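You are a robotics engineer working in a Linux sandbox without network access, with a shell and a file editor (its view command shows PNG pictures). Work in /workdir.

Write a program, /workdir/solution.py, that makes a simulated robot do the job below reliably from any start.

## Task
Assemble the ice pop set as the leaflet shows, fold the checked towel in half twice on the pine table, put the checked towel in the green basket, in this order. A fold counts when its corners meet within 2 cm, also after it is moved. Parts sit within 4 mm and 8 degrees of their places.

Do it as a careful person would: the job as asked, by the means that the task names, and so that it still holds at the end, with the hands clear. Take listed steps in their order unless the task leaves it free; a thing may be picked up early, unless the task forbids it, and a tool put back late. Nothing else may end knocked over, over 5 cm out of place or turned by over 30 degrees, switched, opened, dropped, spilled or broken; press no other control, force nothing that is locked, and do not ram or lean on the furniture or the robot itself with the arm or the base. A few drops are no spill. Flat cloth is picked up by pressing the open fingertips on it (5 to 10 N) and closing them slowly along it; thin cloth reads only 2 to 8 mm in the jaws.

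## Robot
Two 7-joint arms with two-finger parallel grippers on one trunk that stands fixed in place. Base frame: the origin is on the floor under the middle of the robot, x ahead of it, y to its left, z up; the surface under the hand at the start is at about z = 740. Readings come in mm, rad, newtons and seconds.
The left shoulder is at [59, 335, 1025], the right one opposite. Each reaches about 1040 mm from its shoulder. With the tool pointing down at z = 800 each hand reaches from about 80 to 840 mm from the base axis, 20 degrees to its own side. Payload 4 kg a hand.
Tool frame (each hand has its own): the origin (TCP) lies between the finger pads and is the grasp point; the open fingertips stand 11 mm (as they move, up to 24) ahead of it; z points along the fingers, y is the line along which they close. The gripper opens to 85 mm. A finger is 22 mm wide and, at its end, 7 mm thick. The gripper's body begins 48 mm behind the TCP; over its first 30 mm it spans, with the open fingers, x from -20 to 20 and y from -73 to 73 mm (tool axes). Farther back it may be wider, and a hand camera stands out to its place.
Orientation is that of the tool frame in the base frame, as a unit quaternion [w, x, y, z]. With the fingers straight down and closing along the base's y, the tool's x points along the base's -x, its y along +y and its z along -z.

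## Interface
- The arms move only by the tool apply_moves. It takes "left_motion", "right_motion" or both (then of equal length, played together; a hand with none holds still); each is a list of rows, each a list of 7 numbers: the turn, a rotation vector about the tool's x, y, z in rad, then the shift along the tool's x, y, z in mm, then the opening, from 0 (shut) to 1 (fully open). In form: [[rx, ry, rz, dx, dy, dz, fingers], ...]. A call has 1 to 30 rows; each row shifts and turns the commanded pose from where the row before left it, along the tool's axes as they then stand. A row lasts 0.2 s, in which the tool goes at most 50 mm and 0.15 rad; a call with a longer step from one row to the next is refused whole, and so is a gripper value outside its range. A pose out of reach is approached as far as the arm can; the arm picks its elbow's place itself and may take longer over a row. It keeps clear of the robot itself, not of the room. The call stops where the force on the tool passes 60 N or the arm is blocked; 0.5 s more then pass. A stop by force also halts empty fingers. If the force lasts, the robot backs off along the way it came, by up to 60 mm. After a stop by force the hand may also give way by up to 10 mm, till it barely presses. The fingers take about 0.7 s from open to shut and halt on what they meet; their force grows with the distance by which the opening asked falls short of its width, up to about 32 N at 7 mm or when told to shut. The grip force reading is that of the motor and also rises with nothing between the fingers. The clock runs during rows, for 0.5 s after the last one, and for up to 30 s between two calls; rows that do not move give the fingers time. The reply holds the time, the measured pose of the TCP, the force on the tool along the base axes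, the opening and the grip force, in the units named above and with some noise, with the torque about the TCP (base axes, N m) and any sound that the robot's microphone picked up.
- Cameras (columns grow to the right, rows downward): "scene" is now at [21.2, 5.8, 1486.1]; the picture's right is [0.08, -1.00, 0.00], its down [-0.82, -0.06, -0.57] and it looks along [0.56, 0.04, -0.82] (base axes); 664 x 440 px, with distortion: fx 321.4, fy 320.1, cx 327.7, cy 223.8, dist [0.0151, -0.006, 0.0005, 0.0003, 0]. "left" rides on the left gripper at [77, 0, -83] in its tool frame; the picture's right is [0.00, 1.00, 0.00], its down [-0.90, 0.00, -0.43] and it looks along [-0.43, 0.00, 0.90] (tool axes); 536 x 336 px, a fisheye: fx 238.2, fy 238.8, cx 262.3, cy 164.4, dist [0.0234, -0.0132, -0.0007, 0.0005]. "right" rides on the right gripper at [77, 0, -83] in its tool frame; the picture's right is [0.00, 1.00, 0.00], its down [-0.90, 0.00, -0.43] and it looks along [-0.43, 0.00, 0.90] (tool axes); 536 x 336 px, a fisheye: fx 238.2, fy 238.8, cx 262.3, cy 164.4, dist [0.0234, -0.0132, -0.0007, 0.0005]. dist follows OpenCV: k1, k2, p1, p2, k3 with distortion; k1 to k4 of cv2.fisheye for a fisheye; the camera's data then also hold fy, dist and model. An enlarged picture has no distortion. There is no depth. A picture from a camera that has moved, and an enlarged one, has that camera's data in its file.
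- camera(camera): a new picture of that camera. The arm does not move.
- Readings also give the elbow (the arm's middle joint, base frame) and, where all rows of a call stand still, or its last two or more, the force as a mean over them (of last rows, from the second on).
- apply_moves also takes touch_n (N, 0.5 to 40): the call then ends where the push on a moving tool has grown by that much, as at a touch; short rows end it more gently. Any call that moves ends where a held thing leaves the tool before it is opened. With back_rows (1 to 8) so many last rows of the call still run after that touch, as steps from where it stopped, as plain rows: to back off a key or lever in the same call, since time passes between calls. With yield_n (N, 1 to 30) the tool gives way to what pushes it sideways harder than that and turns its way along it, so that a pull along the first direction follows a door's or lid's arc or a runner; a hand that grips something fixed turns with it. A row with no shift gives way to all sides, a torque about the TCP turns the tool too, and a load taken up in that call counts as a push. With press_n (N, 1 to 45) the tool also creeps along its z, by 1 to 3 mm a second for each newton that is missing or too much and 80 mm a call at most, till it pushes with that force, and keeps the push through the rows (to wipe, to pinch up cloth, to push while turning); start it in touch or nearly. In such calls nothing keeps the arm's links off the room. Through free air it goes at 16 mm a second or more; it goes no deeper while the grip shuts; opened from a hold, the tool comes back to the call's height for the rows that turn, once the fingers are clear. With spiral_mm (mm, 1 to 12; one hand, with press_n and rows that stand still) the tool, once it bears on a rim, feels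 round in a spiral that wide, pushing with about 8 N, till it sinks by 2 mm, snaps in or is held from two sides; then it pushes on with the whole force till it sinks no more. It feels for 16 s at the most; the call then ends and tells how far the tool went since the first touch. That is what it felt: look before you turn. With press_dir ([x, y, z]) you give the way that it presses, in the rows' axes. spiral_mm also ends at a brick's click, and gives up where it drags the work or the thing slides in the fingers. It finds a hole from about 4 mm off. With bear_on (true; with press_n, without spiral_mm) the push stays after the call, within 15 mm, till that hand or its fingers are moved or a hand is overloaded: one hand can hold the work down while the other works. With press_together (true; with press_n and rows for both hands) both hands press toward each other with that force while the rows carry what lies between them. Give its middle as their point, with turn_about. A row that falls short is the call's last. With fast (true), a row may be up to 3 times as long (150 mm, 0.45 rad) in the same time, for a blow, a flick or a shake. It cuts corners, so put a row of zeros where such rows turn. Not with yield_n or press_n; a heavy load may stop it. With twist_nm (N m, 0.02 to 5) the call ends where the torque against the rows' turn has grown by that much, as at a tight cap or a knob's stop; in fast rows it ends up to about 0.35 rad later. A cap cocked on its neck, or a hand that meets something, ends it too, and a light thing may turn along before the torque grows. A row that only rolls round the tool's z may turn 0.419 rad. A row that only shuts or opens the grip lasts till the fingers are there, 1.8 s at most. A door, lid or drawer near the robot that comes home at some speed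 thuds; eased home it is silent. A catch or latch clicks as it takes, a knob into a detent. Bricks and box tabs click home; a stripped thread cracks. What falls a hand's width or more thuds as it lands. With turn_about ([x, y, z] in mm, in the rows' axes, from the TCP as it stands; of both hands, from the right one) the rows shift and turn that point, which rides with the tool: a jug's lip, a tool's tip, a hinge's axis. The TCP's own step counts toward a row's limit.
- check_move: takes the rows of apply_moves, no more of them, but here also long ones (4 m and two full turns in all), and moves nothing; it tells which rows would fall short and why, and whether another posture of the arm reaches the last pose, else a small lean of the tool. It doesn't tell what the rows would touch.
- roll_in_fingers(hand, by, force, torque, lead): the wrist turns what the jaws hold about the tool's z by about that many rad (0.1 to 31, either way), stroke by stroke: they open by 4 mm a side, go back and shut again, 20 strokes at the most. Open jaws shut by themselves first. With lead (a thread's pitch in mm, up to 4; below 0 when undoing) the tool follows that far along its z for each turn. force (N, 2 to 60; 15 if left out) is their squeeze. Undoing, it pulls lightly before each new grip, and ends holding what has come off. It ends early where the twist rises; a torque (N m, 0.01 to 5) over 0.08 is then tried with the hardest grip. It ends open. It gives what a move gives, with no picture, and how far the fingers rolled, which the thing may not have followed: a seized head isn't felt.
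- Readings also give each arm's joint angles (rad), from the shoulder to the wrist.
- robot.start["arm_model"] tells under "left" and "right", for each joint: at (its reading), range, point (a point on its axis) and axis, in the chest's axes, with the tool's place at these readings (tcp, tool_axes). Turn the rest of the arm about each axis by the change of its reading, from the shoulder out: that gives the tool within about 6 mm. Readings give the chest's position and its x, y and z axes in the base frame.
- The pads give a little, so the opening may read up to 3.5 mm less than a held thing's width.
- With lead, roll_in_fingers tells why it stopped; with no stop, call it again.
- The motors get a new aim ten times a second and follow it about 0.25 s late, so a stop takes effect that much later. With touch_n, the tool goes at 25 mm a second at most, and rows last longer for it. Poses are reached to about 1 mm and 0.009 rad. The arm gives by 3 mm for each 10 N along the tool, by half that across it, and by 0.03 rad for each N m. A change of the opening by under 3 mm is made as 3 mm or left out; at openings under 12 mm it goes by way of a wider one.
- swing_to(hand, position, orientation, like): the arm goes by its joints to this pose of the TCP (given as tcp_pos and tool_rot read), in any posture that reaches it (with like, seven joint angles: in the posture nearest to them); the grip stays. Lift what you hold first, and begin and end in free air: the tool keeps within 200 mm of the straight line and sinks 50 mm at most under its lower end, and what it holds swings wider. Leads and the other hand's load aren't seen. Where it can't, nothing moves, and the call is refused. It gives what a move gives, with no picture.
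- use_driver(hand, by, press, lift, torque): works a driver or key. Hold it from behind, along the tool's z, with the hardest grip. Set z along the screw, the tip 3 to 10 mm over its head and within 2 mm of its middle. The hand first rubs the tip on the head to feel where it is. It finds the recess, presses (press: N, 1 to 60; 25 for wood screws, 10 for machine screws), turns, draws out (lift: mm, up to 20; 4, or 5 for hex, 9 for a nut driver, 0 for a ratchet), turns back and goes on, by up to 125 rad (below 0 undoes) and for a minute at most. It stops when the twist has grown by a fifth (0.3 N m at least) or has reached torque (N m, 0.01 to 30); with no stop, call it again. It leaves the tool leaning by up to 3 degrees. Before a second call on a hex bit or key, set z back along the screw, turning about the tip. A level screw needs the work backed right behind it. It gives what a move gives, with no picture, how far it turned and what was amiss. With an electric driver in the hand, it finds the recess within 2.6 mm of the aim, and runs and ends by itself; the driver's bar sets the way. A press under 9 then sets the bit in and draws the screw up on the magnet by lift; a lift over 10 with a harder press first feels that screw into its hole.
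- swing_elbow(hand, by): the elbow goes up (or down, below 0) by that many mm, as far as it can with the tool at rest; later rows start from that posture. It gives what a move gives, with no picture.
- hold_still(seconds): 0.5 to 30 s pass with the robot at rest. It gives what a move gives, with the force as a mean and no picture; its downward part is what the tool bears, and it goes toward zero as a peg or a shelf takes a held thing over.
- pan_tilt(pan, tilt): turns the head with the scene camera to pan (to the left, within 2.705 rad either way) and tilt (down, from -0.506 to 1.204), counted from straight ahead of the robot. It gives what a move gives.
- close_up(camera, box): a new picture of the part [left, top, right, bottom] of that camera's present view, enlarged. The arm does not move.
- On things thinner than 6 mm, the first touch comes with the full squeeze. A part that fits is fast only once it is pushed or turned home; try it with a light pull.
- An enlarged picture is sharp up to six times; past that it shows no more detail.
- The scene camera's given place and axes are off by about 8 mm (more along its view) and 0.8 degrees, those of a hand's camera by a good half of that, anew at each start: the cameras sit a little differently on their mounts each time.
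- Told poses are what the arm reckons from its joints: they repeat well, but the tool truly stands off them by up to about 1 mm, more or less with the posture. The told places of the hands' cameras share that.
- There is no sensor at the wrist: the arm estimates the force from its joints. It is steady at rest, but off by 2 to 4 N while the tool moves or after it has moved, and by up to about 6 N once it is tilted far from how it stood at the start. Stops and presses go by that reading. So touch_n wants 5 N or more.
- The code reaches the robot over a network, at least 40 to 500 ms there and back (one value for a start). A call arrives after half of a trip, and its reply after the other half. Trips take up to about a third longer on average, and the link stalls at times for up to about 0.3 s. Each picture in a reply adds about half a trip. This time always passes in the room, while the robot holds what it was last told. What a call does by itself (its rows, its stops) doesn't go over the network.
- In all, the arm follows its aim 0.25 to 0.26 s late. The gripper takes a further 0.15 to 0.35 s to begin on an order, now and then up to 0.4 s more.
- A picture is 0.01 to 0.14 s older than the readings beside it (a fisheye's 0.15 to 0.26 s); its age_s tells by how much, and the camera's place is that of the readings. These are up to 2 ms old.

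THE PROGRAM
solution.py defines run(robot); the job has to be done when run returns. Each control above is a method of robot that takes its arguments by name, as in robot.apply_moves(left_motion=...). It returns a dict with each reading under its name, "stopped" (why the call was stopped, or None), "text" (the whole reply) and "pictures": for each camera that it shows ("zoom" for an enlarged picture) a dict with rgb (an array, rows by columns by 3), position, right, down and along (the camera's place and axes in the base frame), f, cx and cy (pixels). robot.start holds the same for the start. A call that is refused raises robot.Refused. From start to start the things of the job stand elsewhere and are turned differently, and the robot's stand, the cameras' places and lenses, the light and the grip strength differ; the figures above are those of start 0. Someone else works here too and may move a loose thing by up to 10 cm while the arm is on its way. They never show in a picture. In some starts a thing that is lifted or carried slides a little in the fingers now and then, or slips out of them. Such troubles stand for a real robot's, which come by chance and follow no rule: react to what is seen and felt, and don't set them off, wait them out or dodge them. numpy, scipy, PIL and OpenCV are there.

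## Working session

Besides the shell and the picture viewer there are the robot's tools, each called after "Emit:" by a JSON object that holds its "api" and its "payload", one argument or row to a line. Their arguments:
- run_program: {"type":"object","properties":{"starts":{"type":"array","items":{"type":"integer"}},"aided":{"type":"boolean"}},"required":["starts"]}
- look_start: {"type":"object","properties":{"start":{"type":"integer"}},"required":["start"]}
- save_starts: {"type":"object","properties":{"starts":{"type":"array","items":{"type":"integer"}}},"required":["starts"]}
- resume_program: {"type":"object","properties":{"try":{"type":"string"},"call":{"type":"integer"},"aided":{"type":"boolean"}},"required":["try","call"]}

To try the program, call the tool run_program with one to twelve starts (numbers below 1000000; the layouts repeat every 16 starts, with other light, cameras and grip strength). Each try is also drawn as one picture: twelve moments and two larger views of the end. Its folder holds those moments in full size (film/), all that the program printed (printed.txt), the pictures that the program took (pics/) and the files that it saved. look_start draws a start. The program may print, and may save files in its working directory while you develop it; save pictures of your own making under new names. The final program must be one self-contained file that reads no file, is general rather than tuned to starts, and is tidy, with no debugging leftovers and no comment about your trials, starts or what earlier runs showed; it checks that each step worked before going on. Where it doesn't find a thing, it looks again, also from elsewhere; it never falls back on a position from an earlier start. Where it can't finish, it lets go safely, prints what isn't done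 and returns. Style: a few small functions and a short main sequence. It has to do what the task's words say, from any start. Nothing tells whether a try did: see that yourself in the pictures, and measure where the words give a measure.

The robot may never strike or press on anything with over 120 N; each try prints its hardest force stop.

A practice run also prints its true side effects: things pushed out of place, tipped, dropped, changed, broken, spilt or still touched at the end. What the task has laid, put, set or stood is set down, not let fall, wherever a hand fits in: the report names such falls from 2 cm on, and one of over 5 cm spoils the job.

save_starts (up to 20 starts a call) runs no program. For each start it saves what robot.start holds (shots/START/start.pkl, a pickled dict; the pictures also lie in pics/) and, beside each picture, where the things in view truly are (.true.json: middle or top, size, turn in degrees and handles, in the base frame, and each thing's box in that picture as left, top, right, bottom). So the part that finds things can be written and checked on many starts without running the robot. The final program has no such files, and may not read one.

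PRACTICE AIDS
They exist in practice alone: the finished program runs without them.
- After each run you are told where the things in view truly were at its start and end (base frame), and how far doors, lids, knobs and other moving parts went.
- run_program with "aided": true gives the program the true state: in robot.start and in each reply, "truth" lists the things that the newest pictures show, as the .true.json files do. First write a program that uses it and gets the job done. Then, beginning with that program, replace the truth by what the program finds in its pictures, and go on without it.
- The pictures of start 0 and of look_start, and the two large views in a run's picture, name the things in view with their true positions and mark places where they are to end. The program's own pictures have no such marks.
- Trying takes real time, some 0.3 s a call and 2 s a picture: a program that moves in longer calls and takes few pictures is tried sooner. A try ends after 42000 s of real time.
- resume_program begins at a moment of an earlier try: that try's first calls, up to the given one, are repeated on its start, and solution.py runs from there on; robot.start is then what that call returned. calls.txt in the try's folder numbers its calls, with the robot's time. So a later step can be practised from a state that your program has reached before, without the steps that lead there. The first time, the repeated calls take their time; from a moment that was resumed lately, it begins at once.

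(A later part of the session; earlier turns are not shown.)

View /workdir/pics/a.png

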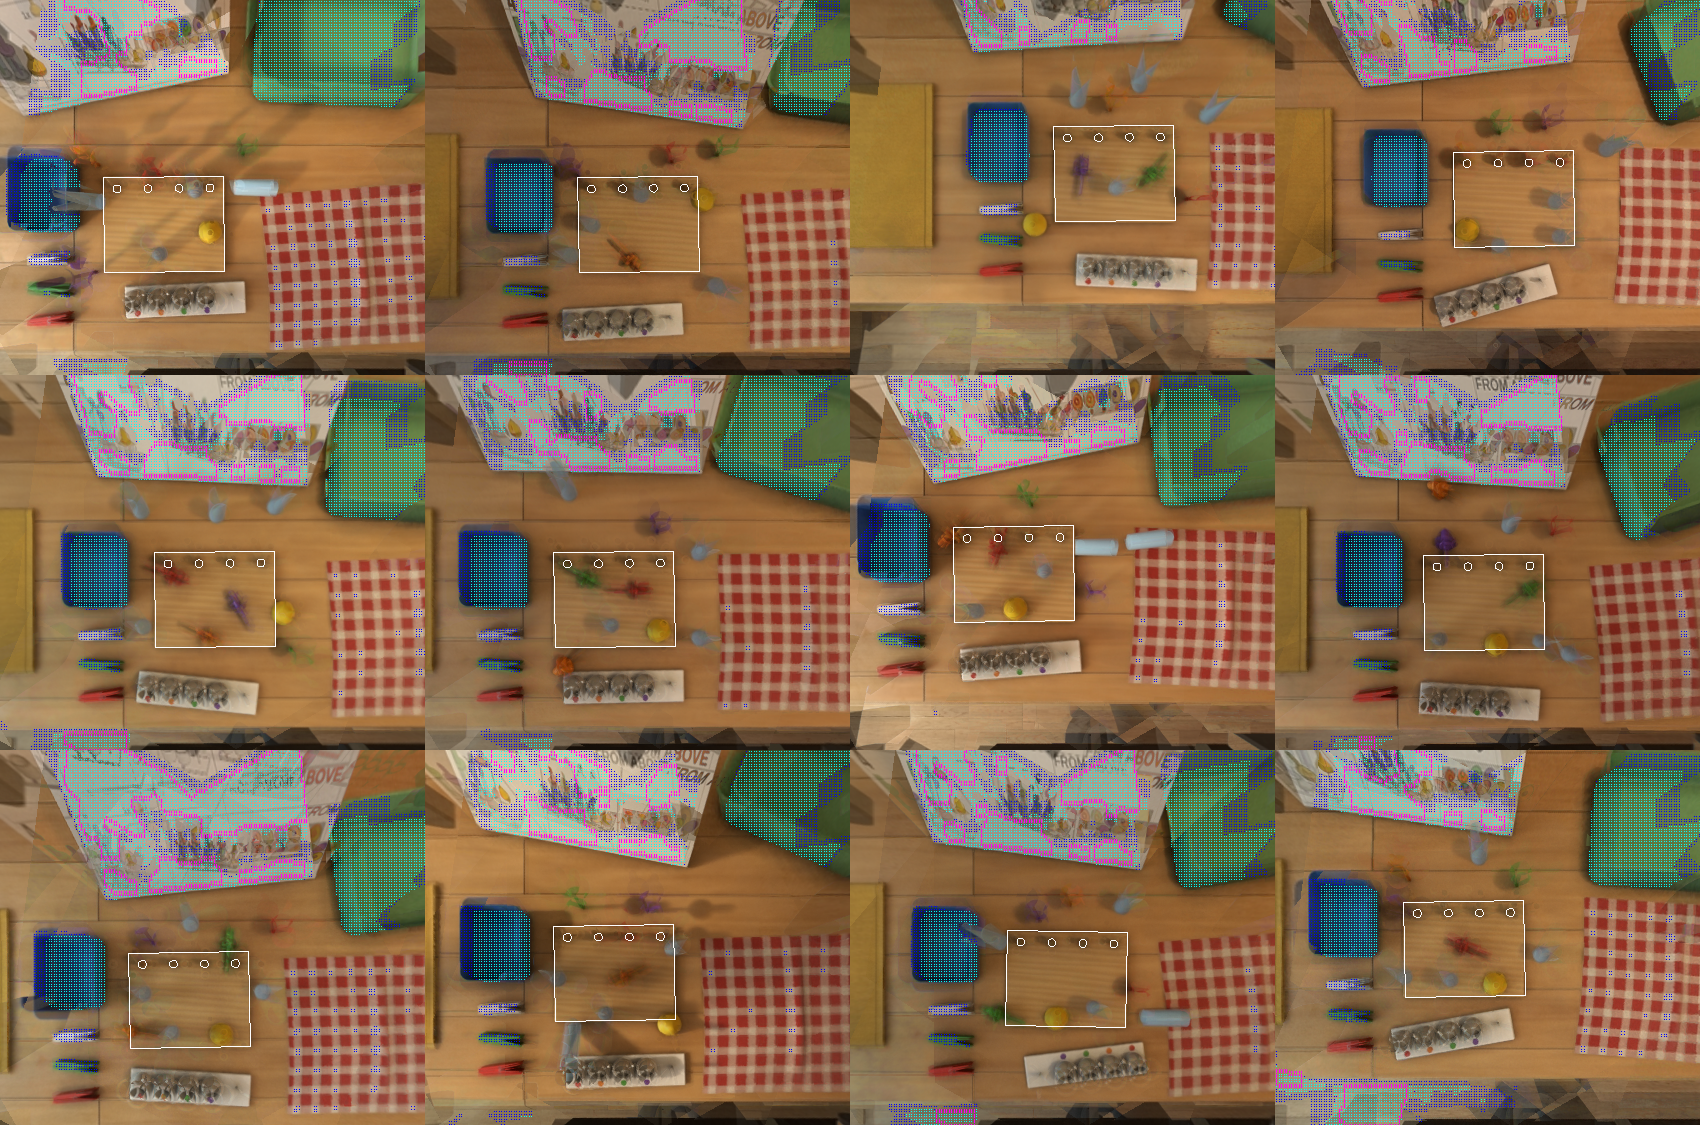

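```bash
cd /workdir; ls; cat mk.sh; wc -l src/*.py dev/*.py; cat src/a_base.py src/b_kin.py src/c_rig.py
```

```text
__pycache__
dev
last.sh
mk.sh
mont.py
pics
runs
shots
solution.py
src
start0
tagpics.py
truth.py
#!/bin/bash
# mk.sh EXPERIMENT : src/*.py + dev hooks + experiment (defines job(robot))
cd /workdir; cat src/[a-y]_*.py dev/hooks.py "$@" > solution.py; python3 -m py_compile solution.py; date
   64 src/a_base.py
   47 src/b_kin.py
  155 src/c_rig.py
   78 src/d_calib.py
  167 src/e_shapes.py
  179 src/f_find.py
   27 dev/base.py
   60 dev/data.py
   32 dev/e1.py
   46 dev/e2.py
   43 dev/e3.py
   73 dev/e4.py
   23 dev/e5.py
   90 dev/e6.py
  161 dev/exp_base.py
   42 dev/hooks.py
   41 dev/kin.py
   24 dev/s1.py
    7 dev/t_cal.py
   11 dev/t_crop.py
   15 dev/t_find.py
   15 dev/t_obs.py
   21 dev/t_prof.py
 1421 total
"""Assembles the ice pop set, folds the checked towel twice and lays it in the green basket.

Lengths are in mm, angles in rad and forces in N. A pose is a pair (position, rotation matrix).
"""
from dataclasses import dataclass, replace
from functools import cache, partial

import cv2
import numpy as np
from scipy import ndimage
from scipy.optimize import least_squares
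from scipy.spatial.transform import Rotation

UP = np.array([0.0, 0.0, 1.0])
TABLE = 740.0


class Unfinished(Exception):
    """A step could not be done."""


# ---------------------------------------------------------------- geometry

def norm(v):
    return np.linalg.norm(v, axis=-1)


def unit(v):
    v = np.asarray(v, float)
    return v / np.maximum(norm(v), 1e-9)[..., None]


def turn(rotation_vector):
    return Rotation.from_rotvec(rotation_vector).as_matrix()


def turn_of(matrix):
    return Rotation.from_matrix(matrix).as_rotvec()


def turn_onto(a, b):
    """The smallest rotation vector that takes the unit vector a to b."""
    return unit(np.cross(a, b)) * np.arctan2(norm(np.cross(a, b)), a @ b)


def heading(angle):
    angle = np.asarray(angle, float)
    return np.stack([np.cos(angle), np.sin(angle), 0 * angle], axis=-1)


def frame(z, y):
    """The rotation whose z axis is z and whose y axis is nearest to y."""
    z = unit(z)
    x = unit(np.cross(y, z))
    return np.stack(np.broadcast_arrays(x, np.cross(z, x), z), axis=-1)


def shifted(pose, by):
    return pose[0] + by, pose[1]


def backed(pose, by):
    """The pose drawn back along the fingers."""
    return pose[0] - by * pose[1][..., 2], pose[1]


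# ---------------------------------------------------------------- the arms

UPPER_ARM, FOREARM, WRIST_TO_TCP = 420.8, 314.4, 309.5
JOINT_LOW = np.array([-3.05, -2.2, -3.05, 0.035, -3.05, -2.04, -3.05])
JOINT_HIGH = np.array([3.05, 2.2, 3.05, 2.53, 3.05, 2.04, 3.05])
SIDE = {"left": 1.0, "right": -1.0}
FULL_OPENING = 85.0
CAMERA_ON_HAND = np.array([77.0, 0.0, -83.0])


def posture(hand, p, R):
    """Joint angles with the elbow up for N tool poses, and the room left to their limits."""
    p, R, side = np.reshape(p, (-1, 3)), np.reshape(R, (-1, 3, 3)), SIDE[hand]
    reach = p - WRIST_TO_TCP * R[:, :, 2] - [60.0, 335.0 * side, 1025.0]
    length = norm(reach)
    lift = np.arccos(np.clip((UPPER_ARM**2 - FOREARM**2 + length**2) / (2 * length * UPPER_ARM), -1, 1))
    bend = np.arccos(np.clip((length**2 - UPPER_ARM**2 - FOREARM**2) / (2 * FOREARM * UPPER_ARM), -1, 1))
    swivel, lean = np.arctan2(reach[:, 1], reach[:, 0]), np.arccos(reach[:, 2] / length) - lift
    forearm = Rotation.from_euler("ZY", np.column_stack([swivel, lean + bend])).as_matrix()
    wrist = forearm.transpose(0, 2, 1) @ R * [-1, -1, 1]
    q = np.column_stack([
        -side * swivel, lean, 0 * lean, bend, side * np.arctan2(wrist[:, 1, 2], wrist[:, 0, 2]),
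        np.arccos(np.clip(wrist[:, 2, 2], -1, 1)), side * np.arctan2(wrist[:, 2, 1], -wrist[:, 2, 0])])
    room = np.minimum(q - JOINT_LOW, JOINT_HIGH - q).min(axis=1)
    return q, np.minimum(room, (UPPER_ARM + FOREARM - 6 - length) / 60)


def fingertip(opening):
    """How far the fingertips stand ahead of the TCP."""
    return np.sqrt(57.15**2 - (opening / 2 - 6) ** 2) - 33


def between(a, b, step=45.0, extra_roll=0.0):
    """Poses one row apart on the straight way from a to b; the fingers swing and roll evenly."""
    swing = turn_onto(a[1][:, 2], b[1][:, 2])
    roll = turn_of((turn(swing) @ a[1]).T @ b[1])[2] + extra_roll
    rows = int(max(norm(b[0] - a[0]) / step, np.hypot(norm(swing), roll) / 0.14)) + 1
    return [(a[0] + (b[0] - a[0]) * t, turn(swing * t) @ a[1] @ turn(UP * roll * t))
            for t in np.arange(1, rows + 1) / rows]


def viewpoint(eye, target, azimuth):
    """The tool pose that puts the hand's camera at eye, on that side of the hand, facing target."""
    R = frame(np.subtract(target, eye), -np.cross(UP, heading(azimuth))) @ turn([0, 0.2, 0])
    return eye - R @ CAMERA_ON_HAND, R


# ---------------------------------------------------------------- moving and looking

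class View:
    """An undistorted picture with its camera, whose told place can be corrected."""

    def __init__(self, camera, picture, mount, error, hands):
        self.camera, self.mount, self.rgb = camera, mount, picture["rgb"]
        self.hands = [p + box(*part) @ R.T for p, R, opening in hands for part in gripper(opening)[:9]]
        self.likeness = cache(partial(likeness, self.rgb))
        self.f, self.centre = picture["f"], np.array([picture["cx"], picture["cy"]])
        self.told_eye = np.array(picture["position"], float)
        self.told_axes = np.column_stack([picture[k] for k in ("right", "down", "along")])
        self.size = np.array(self.rgb.shape[1::-1])
        self.correct(error)

    def correct(self, error):
        self.eye = self.told_eye + self.mount @ error[:3]
        self.axes = turn(self.mount @ error[3:]) @ self.told_axes

    def project(self, points):
        local = (points - self.eye) @ self.axes
        return self.centre + self.f * local[..., :2] / np.maximum(local[..., 2:], 1.0)

    def rays(self, pixels):
        flat = (pixels - self.centre) / self.f
        return unit(np.concatenate([flat, np.ones_like(flat[..., :1])], axis=-1) @ self.axes.T)

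    def on_level(self, pixels, z):
        rays = self.rays(pixels)
        return self.eye + rays * ((z - self.eye[2]) / rays[..., 2])[..., None]

    def shows(self, points, border=1):
        pixels = self.project(points)
        return ((pixels > border) & (pixels < self.size - 1 - border)).all(axis=-1)

    def read(self, image, points):
        return sample(image, self.project(points))


def sample(image, pixels):
    """The image's values at these pixel positions, interpolated."""
    flat = pixels.reshape(-1, 2).astype(np.float32)
    padded = np.zeros((len(flat) // 1024 + 1, 1024, 2), np.float32)
    padded.reshape(-1, 2)[:len(flat)] = flat
    values = cv2.remap(image, padded, None, cv2.INTER_LINEAR, borderMode=cv2.BORDER_CONSTANT)
    values = values.reshape(-1, *image.shape[2:])[:len(flat)]
    return values.reshape(pixels.shape[:-1] + image.shape[2:])


class Rig:
    """The robot, with the poses last asked of its hands and the errors of its cameras."""

    def __init__(self, robot):
        self.robot, self.state = robot, robot.start
        self.aim = {hand: self.pose(hand) for hand in SIDE}
        self.opening = {hand: FULL_OPENING for hand in SIDE}
        self.lens = dict(robot.start["pictures"])
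        self.error = {camera: np.zeros(6) for camera in self.lens}

    def call(self, control, **arguments):
        reply = getattr(self.robot, control)(**arguments)
        if "left_tcp_pos" in reply:
            self.state = reply
        return reply

    def pose(self, hand):
        w, x, y, z = self.state[hand + "_tool_rot"]
        return np.array(self.state[hand + "_tcp_pos"]), Rotation.from_quat([x, y, z, w]).as_matrix()

    def width(self, hand):
        return self.state[hand + "_gripper_width"]

    def force(self, hand):
        return np.array(self.state[hand + "_ft_force"])

    def rows(self, hand, way, openings=None):
        rows, (p0, R0) = [], self.aim[hand]
        for (p, R), opening in zip(way, openings or [self.opening[hand]] * len(way)):
            rows.append([*map(float, turn_of(R0.T @ R)), *map(float, R0.T @ (p - p0)),
                         float(opening) / FULL_OPENING])
            p0, R0 = p, R
        return rows

    def follow(self, ways, openings=None, **options):
        """Plays one row for each pose in ways, a list for each hand. False if that was cut short."""
        rows = {hand: self.rows(hand, way, openings) for hand, way in ways.items()}
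        for first in range(0, len(next(iter(rows.values()))), 30):
            motions = {hand + "_motion": rows[hand][first:first + 30] for hand in ways}
            reply = self.call("apply_moves", **motions, **options)
            for hand in ways:
                self.opening[hand] = motions[hand + "_motion"][-1][6] * FULL_OPENING
            if reply["stopped"] or "out of reach" in reply["text"]:
                self.aim.update({hand: self.pose(hand) for hand in ways})
                return False
        self.aim.update({hand: way[-1] for hand, way in ways.items()})
        return True

    def route(self, hand, poses, step=45.0):
        stops = [self.aim[hand], *poses]
        return [pose for a, b in zip(stops, stops[1:]) for pose in between(a, b, step)]

    def move(self, hand, *poses, step=45.0, **options):
        """Goes in straight lines through the poses."""
        way = self.route(hand, poses, step)
        return self.follow({hand: way + way[-1:]}, **options)

    def grip(self, hand, *openings):
        return self.follow({hand: [self.aim[hand]] * len(openings)}, list(openings))

    def reaches(self, hand, way):
        for stride in (len(way) // 30 + 1,):
            rows = self.rows(hand, way[::-stride][::-1])
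            return "every row is in reach" in self.call("check_move", **{hand + "_motion": rows})["text"]

    def travel(self, hand, pose):
        """Goes to a pose in free air, rolling the way that the wrist allows."""
        joints = posture(hand, *pose)[0][0]
        now = self.state[hand + "_joint angles"]
        ways = [between(self.aim[hand], pose, extra_roll=k * 2 * np.pi) for k in (0, -1, 1)]
        ends = [np.unwrap([now[6], *posture(hand, *zip(*way))[0][:, 6]])[-1] for way in ways]
        way = ways[np.argmin(np.abs(np.array(ends) - joints[6]))]
        if now[1] > -0.6 and now[5] > 0 and self.reaches(hand, way) and self.follow({hand: way + way[-1:]}):
            return
        x, y, z, w = map(float, Rotation.from_matrix(pose[1]).as_quat())
        self.call("swing_to", hand=hand, position=list(map(float, pose[0])),
                  orientation=[w, x, y, z], like=list(map(float, joints)))
        self.aim[hand] = pose

    def face_table(self):
        self.call("pan_tilt", pan=0.05, tilt=0.95)
        self.lens["scene"] = self.call("camera", camera="scene")["pictures"]["scene"]

    def look(self, camera, point, radius):
        """A picture from that camera, as it stands, of what lies within radius of point."""
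        lens = self.lens[camera]
        eye = lens["position"]
        axes = np.column_stack([lens[k] for k in ("right", "down", "along")])
        mount = np.eye(3)
        if camera in SIDE:
            p, mount = self.pose(camera)
            eye, axes = p + mount @ CAMERA_ON_HAND, mount @ frame([-0.43, 0, 0.9], [-0.9, 0, -0.43])
        x, y, depth = (point - eye) @ axes
        depth = max(depth, 0.3 * np.hypot(x, y))
        corners = (np.array([[-1, -1], [1, -1], [1, 1], [-1, 1]]) * radius + [x, y]) / depth
        if camera in SIDE:
            corners = unit(corners) * np.arctan(norm(corners))[:, None]
        u, v = (corners * lens["f"] + [lens["cx"], lens["cy"]]).T
        size = np.array(lens["rgb"].shape[1::-1])
        low = np.clip([max(u[0], u[3]), max(v[0], v[1])], 0, size - 24)
        high = np.clip([min(u[1], u[2]), min(v[2], v[3])], low + 24, size)
        reply = self.call("close_up", camera=camera, box=[*map(float, low), *map(float, high)])
        hands = [(*self.pose(hand), self.width(hand)) for hand in SIDE]
        return View(camera, reply["pictures"]["zoom"], mount, self.error[camera], hands)
```

```bash
cd /workdir; cat src/d_calib.py src/e_shapes.py
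```

```text
# ---------------------------------------------------------------- correcting the cameras

def table_grid(low, high, pitch, z=TABLE + 1):
    x, y = np.meshgrid(*[np.arange(a, b, pitch) for a, b in zip(low, high)], indexing="ij")
    return np.stack([x, y, np.full(x.shape, z)], axis=-1)


def matched_marks(views, half, search, pitch=1.25):
    """Pixels (marks x views x 2, NaN if not found) of well-textured spots on the table."""
    grid = table_grid((180, -580), (880, 640), pitch)
    half, search = int(half / pitch), int(search / pitch)
    plans, steepness = [], []
    for view in views:
        plan = np.log(view.read(view.rgb[..., 1].astype(np.float32), grid) + 10)
        plans.append(cv2.GaussianBlur(plan, (0, 0), 1) - cv2.GaussianBlur(plan, (0, 0), 8))
        steep = (unit(view.eye - grid)[..., 2] * view.shows(grid)).astype(np.float32)
        steepness.append(cv2.erode(steep, np.ones((2 * (half + search) + 1,) * 2), borderValue=0))
    best = np.argmax(steepness, axis=0)
    texture = np.take_along_axis(np.array([cv2.cornerMinEigenVal(p, 9) for p in plans]), best[None], 0)[0]
    usable = (np.sum(np.array(steepness) > 0.45, axis=0) > 2) & (texture > 3e-6)
    peaks = np.argwhere(usable & (texture == ndimage.maximum_filter(texture * usable, 17)))
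    pixels = np.full((len(peaks), len(views), 2), np.nan)
    for n, (i, j) in enumerate(peaks):
        patch = plans[best[i, j]][i - half:i + half + 1, j - half:j + half + 1]
        for k, view in enumerate(views):
            if steepness[k][i, j] < 0.45:
                continue
            r = half + search
            score = cv2.matchTemplate(plans[k][i - r:i + r + 1, j - r:j + r + 1], patch, cv2.TM_CCOEFF_NORMED)
            a, b = np.unravel_index(score.argmax(), score.shape)
            if score[a, b] > 0.6 and 0 < min(a, b) and max(a, b) < 2 * search:
                shift = [a + summit(*score[a - 1:a + 2, b]), b + summit(*score[a, b - 1:b + 2]), search]
                pixels[n, k] = view.project(grid[i, j] + (np.array(shift) - search) * pitch)
    return pixels[np.isfinite(pixels[..., 0]).sum(axis=1) > 2]


def summit(before, at, after):
    """Where the parabola through three neighbouring values peaks, from the middle one."""
    return 0.5 * (before - after) / np.minimum(before - 2 * at + after, -1e-9)


def calibrate(views, error):
    """Corrects error (six numbers a camera) so that all views agree on the marks on the table."""
    cameras = sorted({view.camera for view in views})
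    expected = np.tile([6.0, 6.0, 6.0, 0.01, 0.01, 0.01], len(cameras))

    def misses(guess, pixels, weight):
        for camera, values in zip(cameras, (guess * expected).reshape(-1, 6)):
            error[camera] = values
        for view in views:
            view.correct(error[view.camera])
        eyes = np.array([view.eye for view in views])
        rays = np.stack([view.rays(pixels[:, k]) for k, view in enumerate(views)], axis=1)
        across = np.eye(3) - rays[..., :, None] * rays[..., None, :]
        level = 0.02 * np.outer(UP, UP)
        matrix = np.einsum("nk,nkij->nij", weight, across) + level + 1e-6 * np.eye(3)
        target = np.einsum("nk,nkij,kj->ni", weight, across, eyes) + level @ UP * (TABLE + 1)
        marks = np.linalg.solve(matrix, target[..., None])[..., 0]
        return np.einsum("nkij,nkj->nki", across, marks[:, None] - eyes), marks[:, 2] - TABLE - 1

    def cost(guess, pixels, weight, flat):
        miss, height = misses(guess, pixels, weight)
        return np.concatenate([(miss * np.sqrt(weight)[..., None]).ravel(), 0.3 * flat * height, guess])

    guess = np.zeros(len(expected))
    for half, search, scales in ((45, 26, (8, 5, 3, 2)), (16, 8, (2, 1, 0.7)), (14, 5, (0.7, 0.5))):
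        pixels = matched_marks(views, half, search)
        found = np.isfinite(pixels[..., 0])
        pixels, weight = np.nan_to_num(pixels), found.astype(float)
        for scale in scales:
            miss, height = misses(guess, pixels, weight)
            weight = found / (1 + (norm(miss) / scale) ** 2) ** 2 + 1e-4 * found
            flat = 1 / (1 + (height / (2 * scale)) ** 2)
            guess = least_squares(cost, guess, args=(pixels, weight, flat), max_nfev=4).x
    miss = norm(misses(guess, pixels, weight)[0])
    return [int(np.sum(found[:, k] & (miss[:, k] < 1))) for k in range(len(views))], np.median(miss[found])


# ---------------------------------------------------------------- shapes and colours

RING = heading(np.arange(32) * np.pi / 16)


def box(x, y, z):
    return np.array([[a, b, c] for a in x for b in y for c in z], float)


def lathe(*rings, at=(0, 0, 0)):
    """A convex piece given by its rings (radius, height) round the z axis."""
    return np.concatenate([RING * r + UP * h + at for r, h in rings])


SOCKETS = np.array([[x, 5.8, 0.0] for x in (-96.0, -50.0, -4.0, 42.0)])
PIN = np.array([92.0, 5.8, 0.0])
DOT = np.array([0.0, -28.8, 8.0])
PEGS = np.array([[x, 72.0, 0.0] for x in (-93.0, -31.0, 31.0, 93.0)])
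STICKS = ("red", "orange", "green", "purple")
STICK = [lathe((2.2, -44.5), (3.8, -40.5), (3.8, 3.5)), lathe((12.2, 3.5), (13.2, 5), (13.2, 9.5)),
         lathe((20, 9.5), (20, 12.6)), lathe((7.2, 12.6), (7.2, 38), (5.4, 42.8), (2, 44.5))]
SHAPES = {
    "rack": [box((-120, 120), (-32, 32), (0, 8)), lathe((2.7, 8), (2.7, 51), at=PIN),
             *[lathe((20.4, 8), (20.4, 36), at=socket) for socket in SOCKETS]],
    "board": [box((-120, 120), (-95, 95), (0, 10)), *[lathe((7.5, 10), (7.5, 62), at=peg) for peg in PEGS]],
    "mold": [lathe((14, -40), (15.3, -38.5), (16.7, 40))],
    "funnel": [lathe((22.2, -26), (22.2, -17), (6.6, 2)), lathe((6.6, 2), (5.9, 26))],
    **{colour: STICK for colour in STICKS},
}


def gripper(opening):
    """The hand as boxes in the tool frame: ranges of x, y and z."""
    tip, y = fingertip(opening), opening / 2
    finger = [[(-11, 11), (y, y + 7), (tip - 38, tip)],
              [(-11, 11), (y + 7, y + 13.5), (tip - 40, tip - 6.5)],
              [(-19.5, 19.5), (min(y, 22), y + 31.5), (tip - 60, tip - 39)],
              [(-19.5, 19.5), (0, 74), (-100, tip - 60 - 0.25 * (85 - opening))]]
    mirrored = [[x, (-y[1], -y[0]), z] for x, y, z in finger]
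    body = [[(-20, 20), (-38, 38), (-85, -47)], [(-40, 40), (-40, 40), (-200, -80)],
            [(-56, -30), (-18, 18), (-120, -81)], [(35, 108), (-20, 20), (-135, -72)],
            [(35, 78), (-46, 46), (-170, -135)], [(-48, 48), (-48, 48), (-360, -200)]]
    return np.array(finger + mirrored + body, float)


def ramp(value, zero, one):
    return np.clip((value - zero) / (one - zero), 0, 1)


def likeness(rgb, kind):
    """How much each pixel has the colour of that kind of thing, from 0 to 1."""
    r, g, b = cv2.split(cv2.log(cv2.GaussianBlur(rgb.astype(np.float32), (0, 0), 0.8) + 4))
    u, v = r - g, b - g
    tests = {
        "red": lambda: [ramp(u + 0.45 * v, 0.3, 0.75), ramp(u - 1.5 * v, 0.1, 0.6)],
        "towel": lambda: [ramp(u + 0.8 * v, 0.12, 0.55), ramp(u - 1.5 * v, 0.1, 0.6)],
        "orange": lambda: [ramp(u, 0.39, 0.57), ramp(u + 0.15 * v, 0.25, 0.42),
                           ramp(u + 0.8 * v, 0.4, 0.15)],
        "green": lambda: [ramp(-u - 0.3 * v, 0.0, 0.55), ramp(u, 0.2, -0.2), ramp(u + v, -0.35, -0.7)],
        "basket": lambda: [ramp(-u - 0.45 * v, 0.1, 0.4)],
        "purple": lambda: [ramp(u + v, 0.15, 0.75), ramp(v, -0.05, 0.3)],
        "funnel": lambda: [ramp(-v - 1.3 * u, 0.25, 0.7), ramp(u, -0.15, 0.05), ramp(u + 0.15 * v, 0.38, 0.22)],
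        "mold": lambda: [ramp(v - u, -0.65, 0.0), ramp(v - u, 0.8, 0.45), ramp(abs(u + v + 0.08), 0.4, 0.2),
                         ramp(g, 3.7, 4.1)],
        "rack": lambda: [ramp(v - u, -0.72, -0.4), ramp(v - u, 0.1, -0.1), ramp(abs(u + v + 0.08), 0.4, 0.2),
                         ramp(g, 3.9, 4.3)],
        "wood tone": lambda: [ramp(u + 0.35 * v, -0.05, 0.3)],
        "hole": lambda: [ramp(ndimage.grey_closing(r, 11) - r, 0.2, 1.0)],
        "clutter": lambda: [np.maximum(ramp(u - 0.4 * v, 0.38, 0.28), ramp(u, 0.15, 0.05))],
    }
    return np.min(tests[kind](), axis=0)


@dataclass(eq=False)
class Thing:
    """A thing of a known shape at a pose, and the share of its outline that the pictures showed."""
    kind: str
    p: np.ndarray
    R: np.ndarray
    seen: float = 0.0

    @property
    def axis(self):
        return self.R[:, 2]

    def at(self, local):
        return self.p + np.asarray(local) @ self.R.T

    def pieces(self):
        return [self.at(piece) for piece in SHAPES[self.kind]]


def outline(view, thing, others):
    """Points on the thing's outline in the view that nothing hides, and their outward normals."""
    def hull_of(piece):
        pixels = np.clip(view.project(piece), -5000, 5000).astype(np.float32)
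        corners = cv2.convexHull(pixels, returnPoints=False)[:, 0]
        return piece[corners], pixels[corners]

    def paint(pixels, margin):
        corners = np.int32(pixels * 16)
        cv2.fillConvexPoly(covered, corners, 1, shift=4)
        if margin:
            cv2.polylines(covered, [corners], True, 1, margin, shift=4)

    covered = np.zeros(view.rgb.shape[:2], np.uint8)
    scale = view.f / max((thing.p - view.eye) @ view.axes[:, 2], 30)
    points, normals = [], []
    for piece in thing.pieces():
        corners, pixels = hull_of(piece)
        paint(pixels, 0)
        sides = np.roll(pixels, -1, axis=0) - pixels
        ends = np.concatenate([[0], np.cumsum(norm(sides))])
        along = np.arange(0.01, ends[-1], max(2.5 * scale, 2))
        k = np.searchsorted(ends, along) - 1
        share = (along - ends[k]) / (ends[k + 1] - ends[k])
        points.append(corners[k] + share[:, None] * (np.roll(corners, -1, axis=0) - corners)[k])
        normals.append(unit(sides[k])[:, ::-1] * [1, -1])
    points, normals = np.concatenate(points), np.concatenate(normals)
    hiding = [piece for other in others for piece in other.pieces()
              if norm(piece.mean(axis=0) - view.eye) < norm(thing.p - view.eye) + 10]
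    for piece in hiding + view.hands:
        if ((piece - view.eye) @ view.axes[:, 2]).min() > 5:
            paint(hull_of(piece)[1], int(2 * scale) + 1)
    free = view.shows(points, 3) & (sample(covered, view.project(points) + 1.8 * normals) == 0)
    return points[free], normals[free], scale


def edges(view, thing, others, reach):
    """The outline's points, how far the colour's edge lies outside each and how clear it is."""
    points, normals, scale = outline(view, thing, others)
    step = max(reach * scale / 8, 0.6)
    across = view.project(points)[:, None] + np.arange(-11, 12)[:, None] * step * normals[:, None]
    sums = np.cumsum(sample(view.likeness(thing.kind), across), axis=1)
    drop = (2 * sums[:, 3:-3] - sums[:, :-6] - sums[:, 6:]) / 3
    offsets = (np.arange(17) - 7.5) * step / scale
    best = np.argmax((drop * np.exp(-0.5 * (offsets / max(reach, 1.5 / scale)) ** 2))[:, 1:-1], axis=1) + 1
    before, at, after = (drop[np.arange(len(best)), best + k] for k in (-1, 0, 1))
    offset = offsets[best] + np.clip(summit(before, at, after), -0.5, 0.5) * step / scale
    return points, normals @ view.axes[:, :2].T, offset, ramp(at, 0.06, 0.3), scale


COARSE, FINE = (7, 6, 5, 3.5, 2.5, 2, 1.5, 1.5), (3, 2.5, 2, 1.5, 1.5, 1.5)


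def fit(thing, views, others=(), reaches=COARSE):
    """The thing moved so that its outline lies on the edges of its colour in all the views."""
    free = np.array([1, 1, 0, 0, 0, 1] if thing.kind == "rack" else [1, 1, 1, 1, 1, 0])
    for reach in reaches:
        stiffness, pull, support = np.diag([1, 1, 1, 400, 400, 400]) * 0.3, np.zeros(6), []
        for view in views:
            points, normals, offset, clear, scale = edges(view, thing, others, reach)
            rays = unit(points - view.eye)
            slant = rays @ view.axes[:, 2]
            normals = normals - view.axes[:, 2] * (np.sum(normals * rays, axis=1) / slant)[:, None]
            local = normals @ thing.R
            moves = np.hstack([local, np.cross((points - thing.p) @ thing.R, local)]) * free
            weight = clear / (1 + (offset / (0.5 * reach)) ** 2) ** 2
            stiffness += moves.T * weight @ moves
            pull += moves.T @ (weight * offset)
            support.append([np.sum(clear / (1 + (offset / (0.6 + 0.6 / scale)) ** 2)), len(points)])
        change = np.linalg.solve(stiffness, pull)
        hits, counts = np.transpose(support)
        thing = Thing(thing.kind, thing.at(change[:3]), thing.R @ turn(change[3:]), hits.sum() / (counts.sum() + 10))
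    return thing
```

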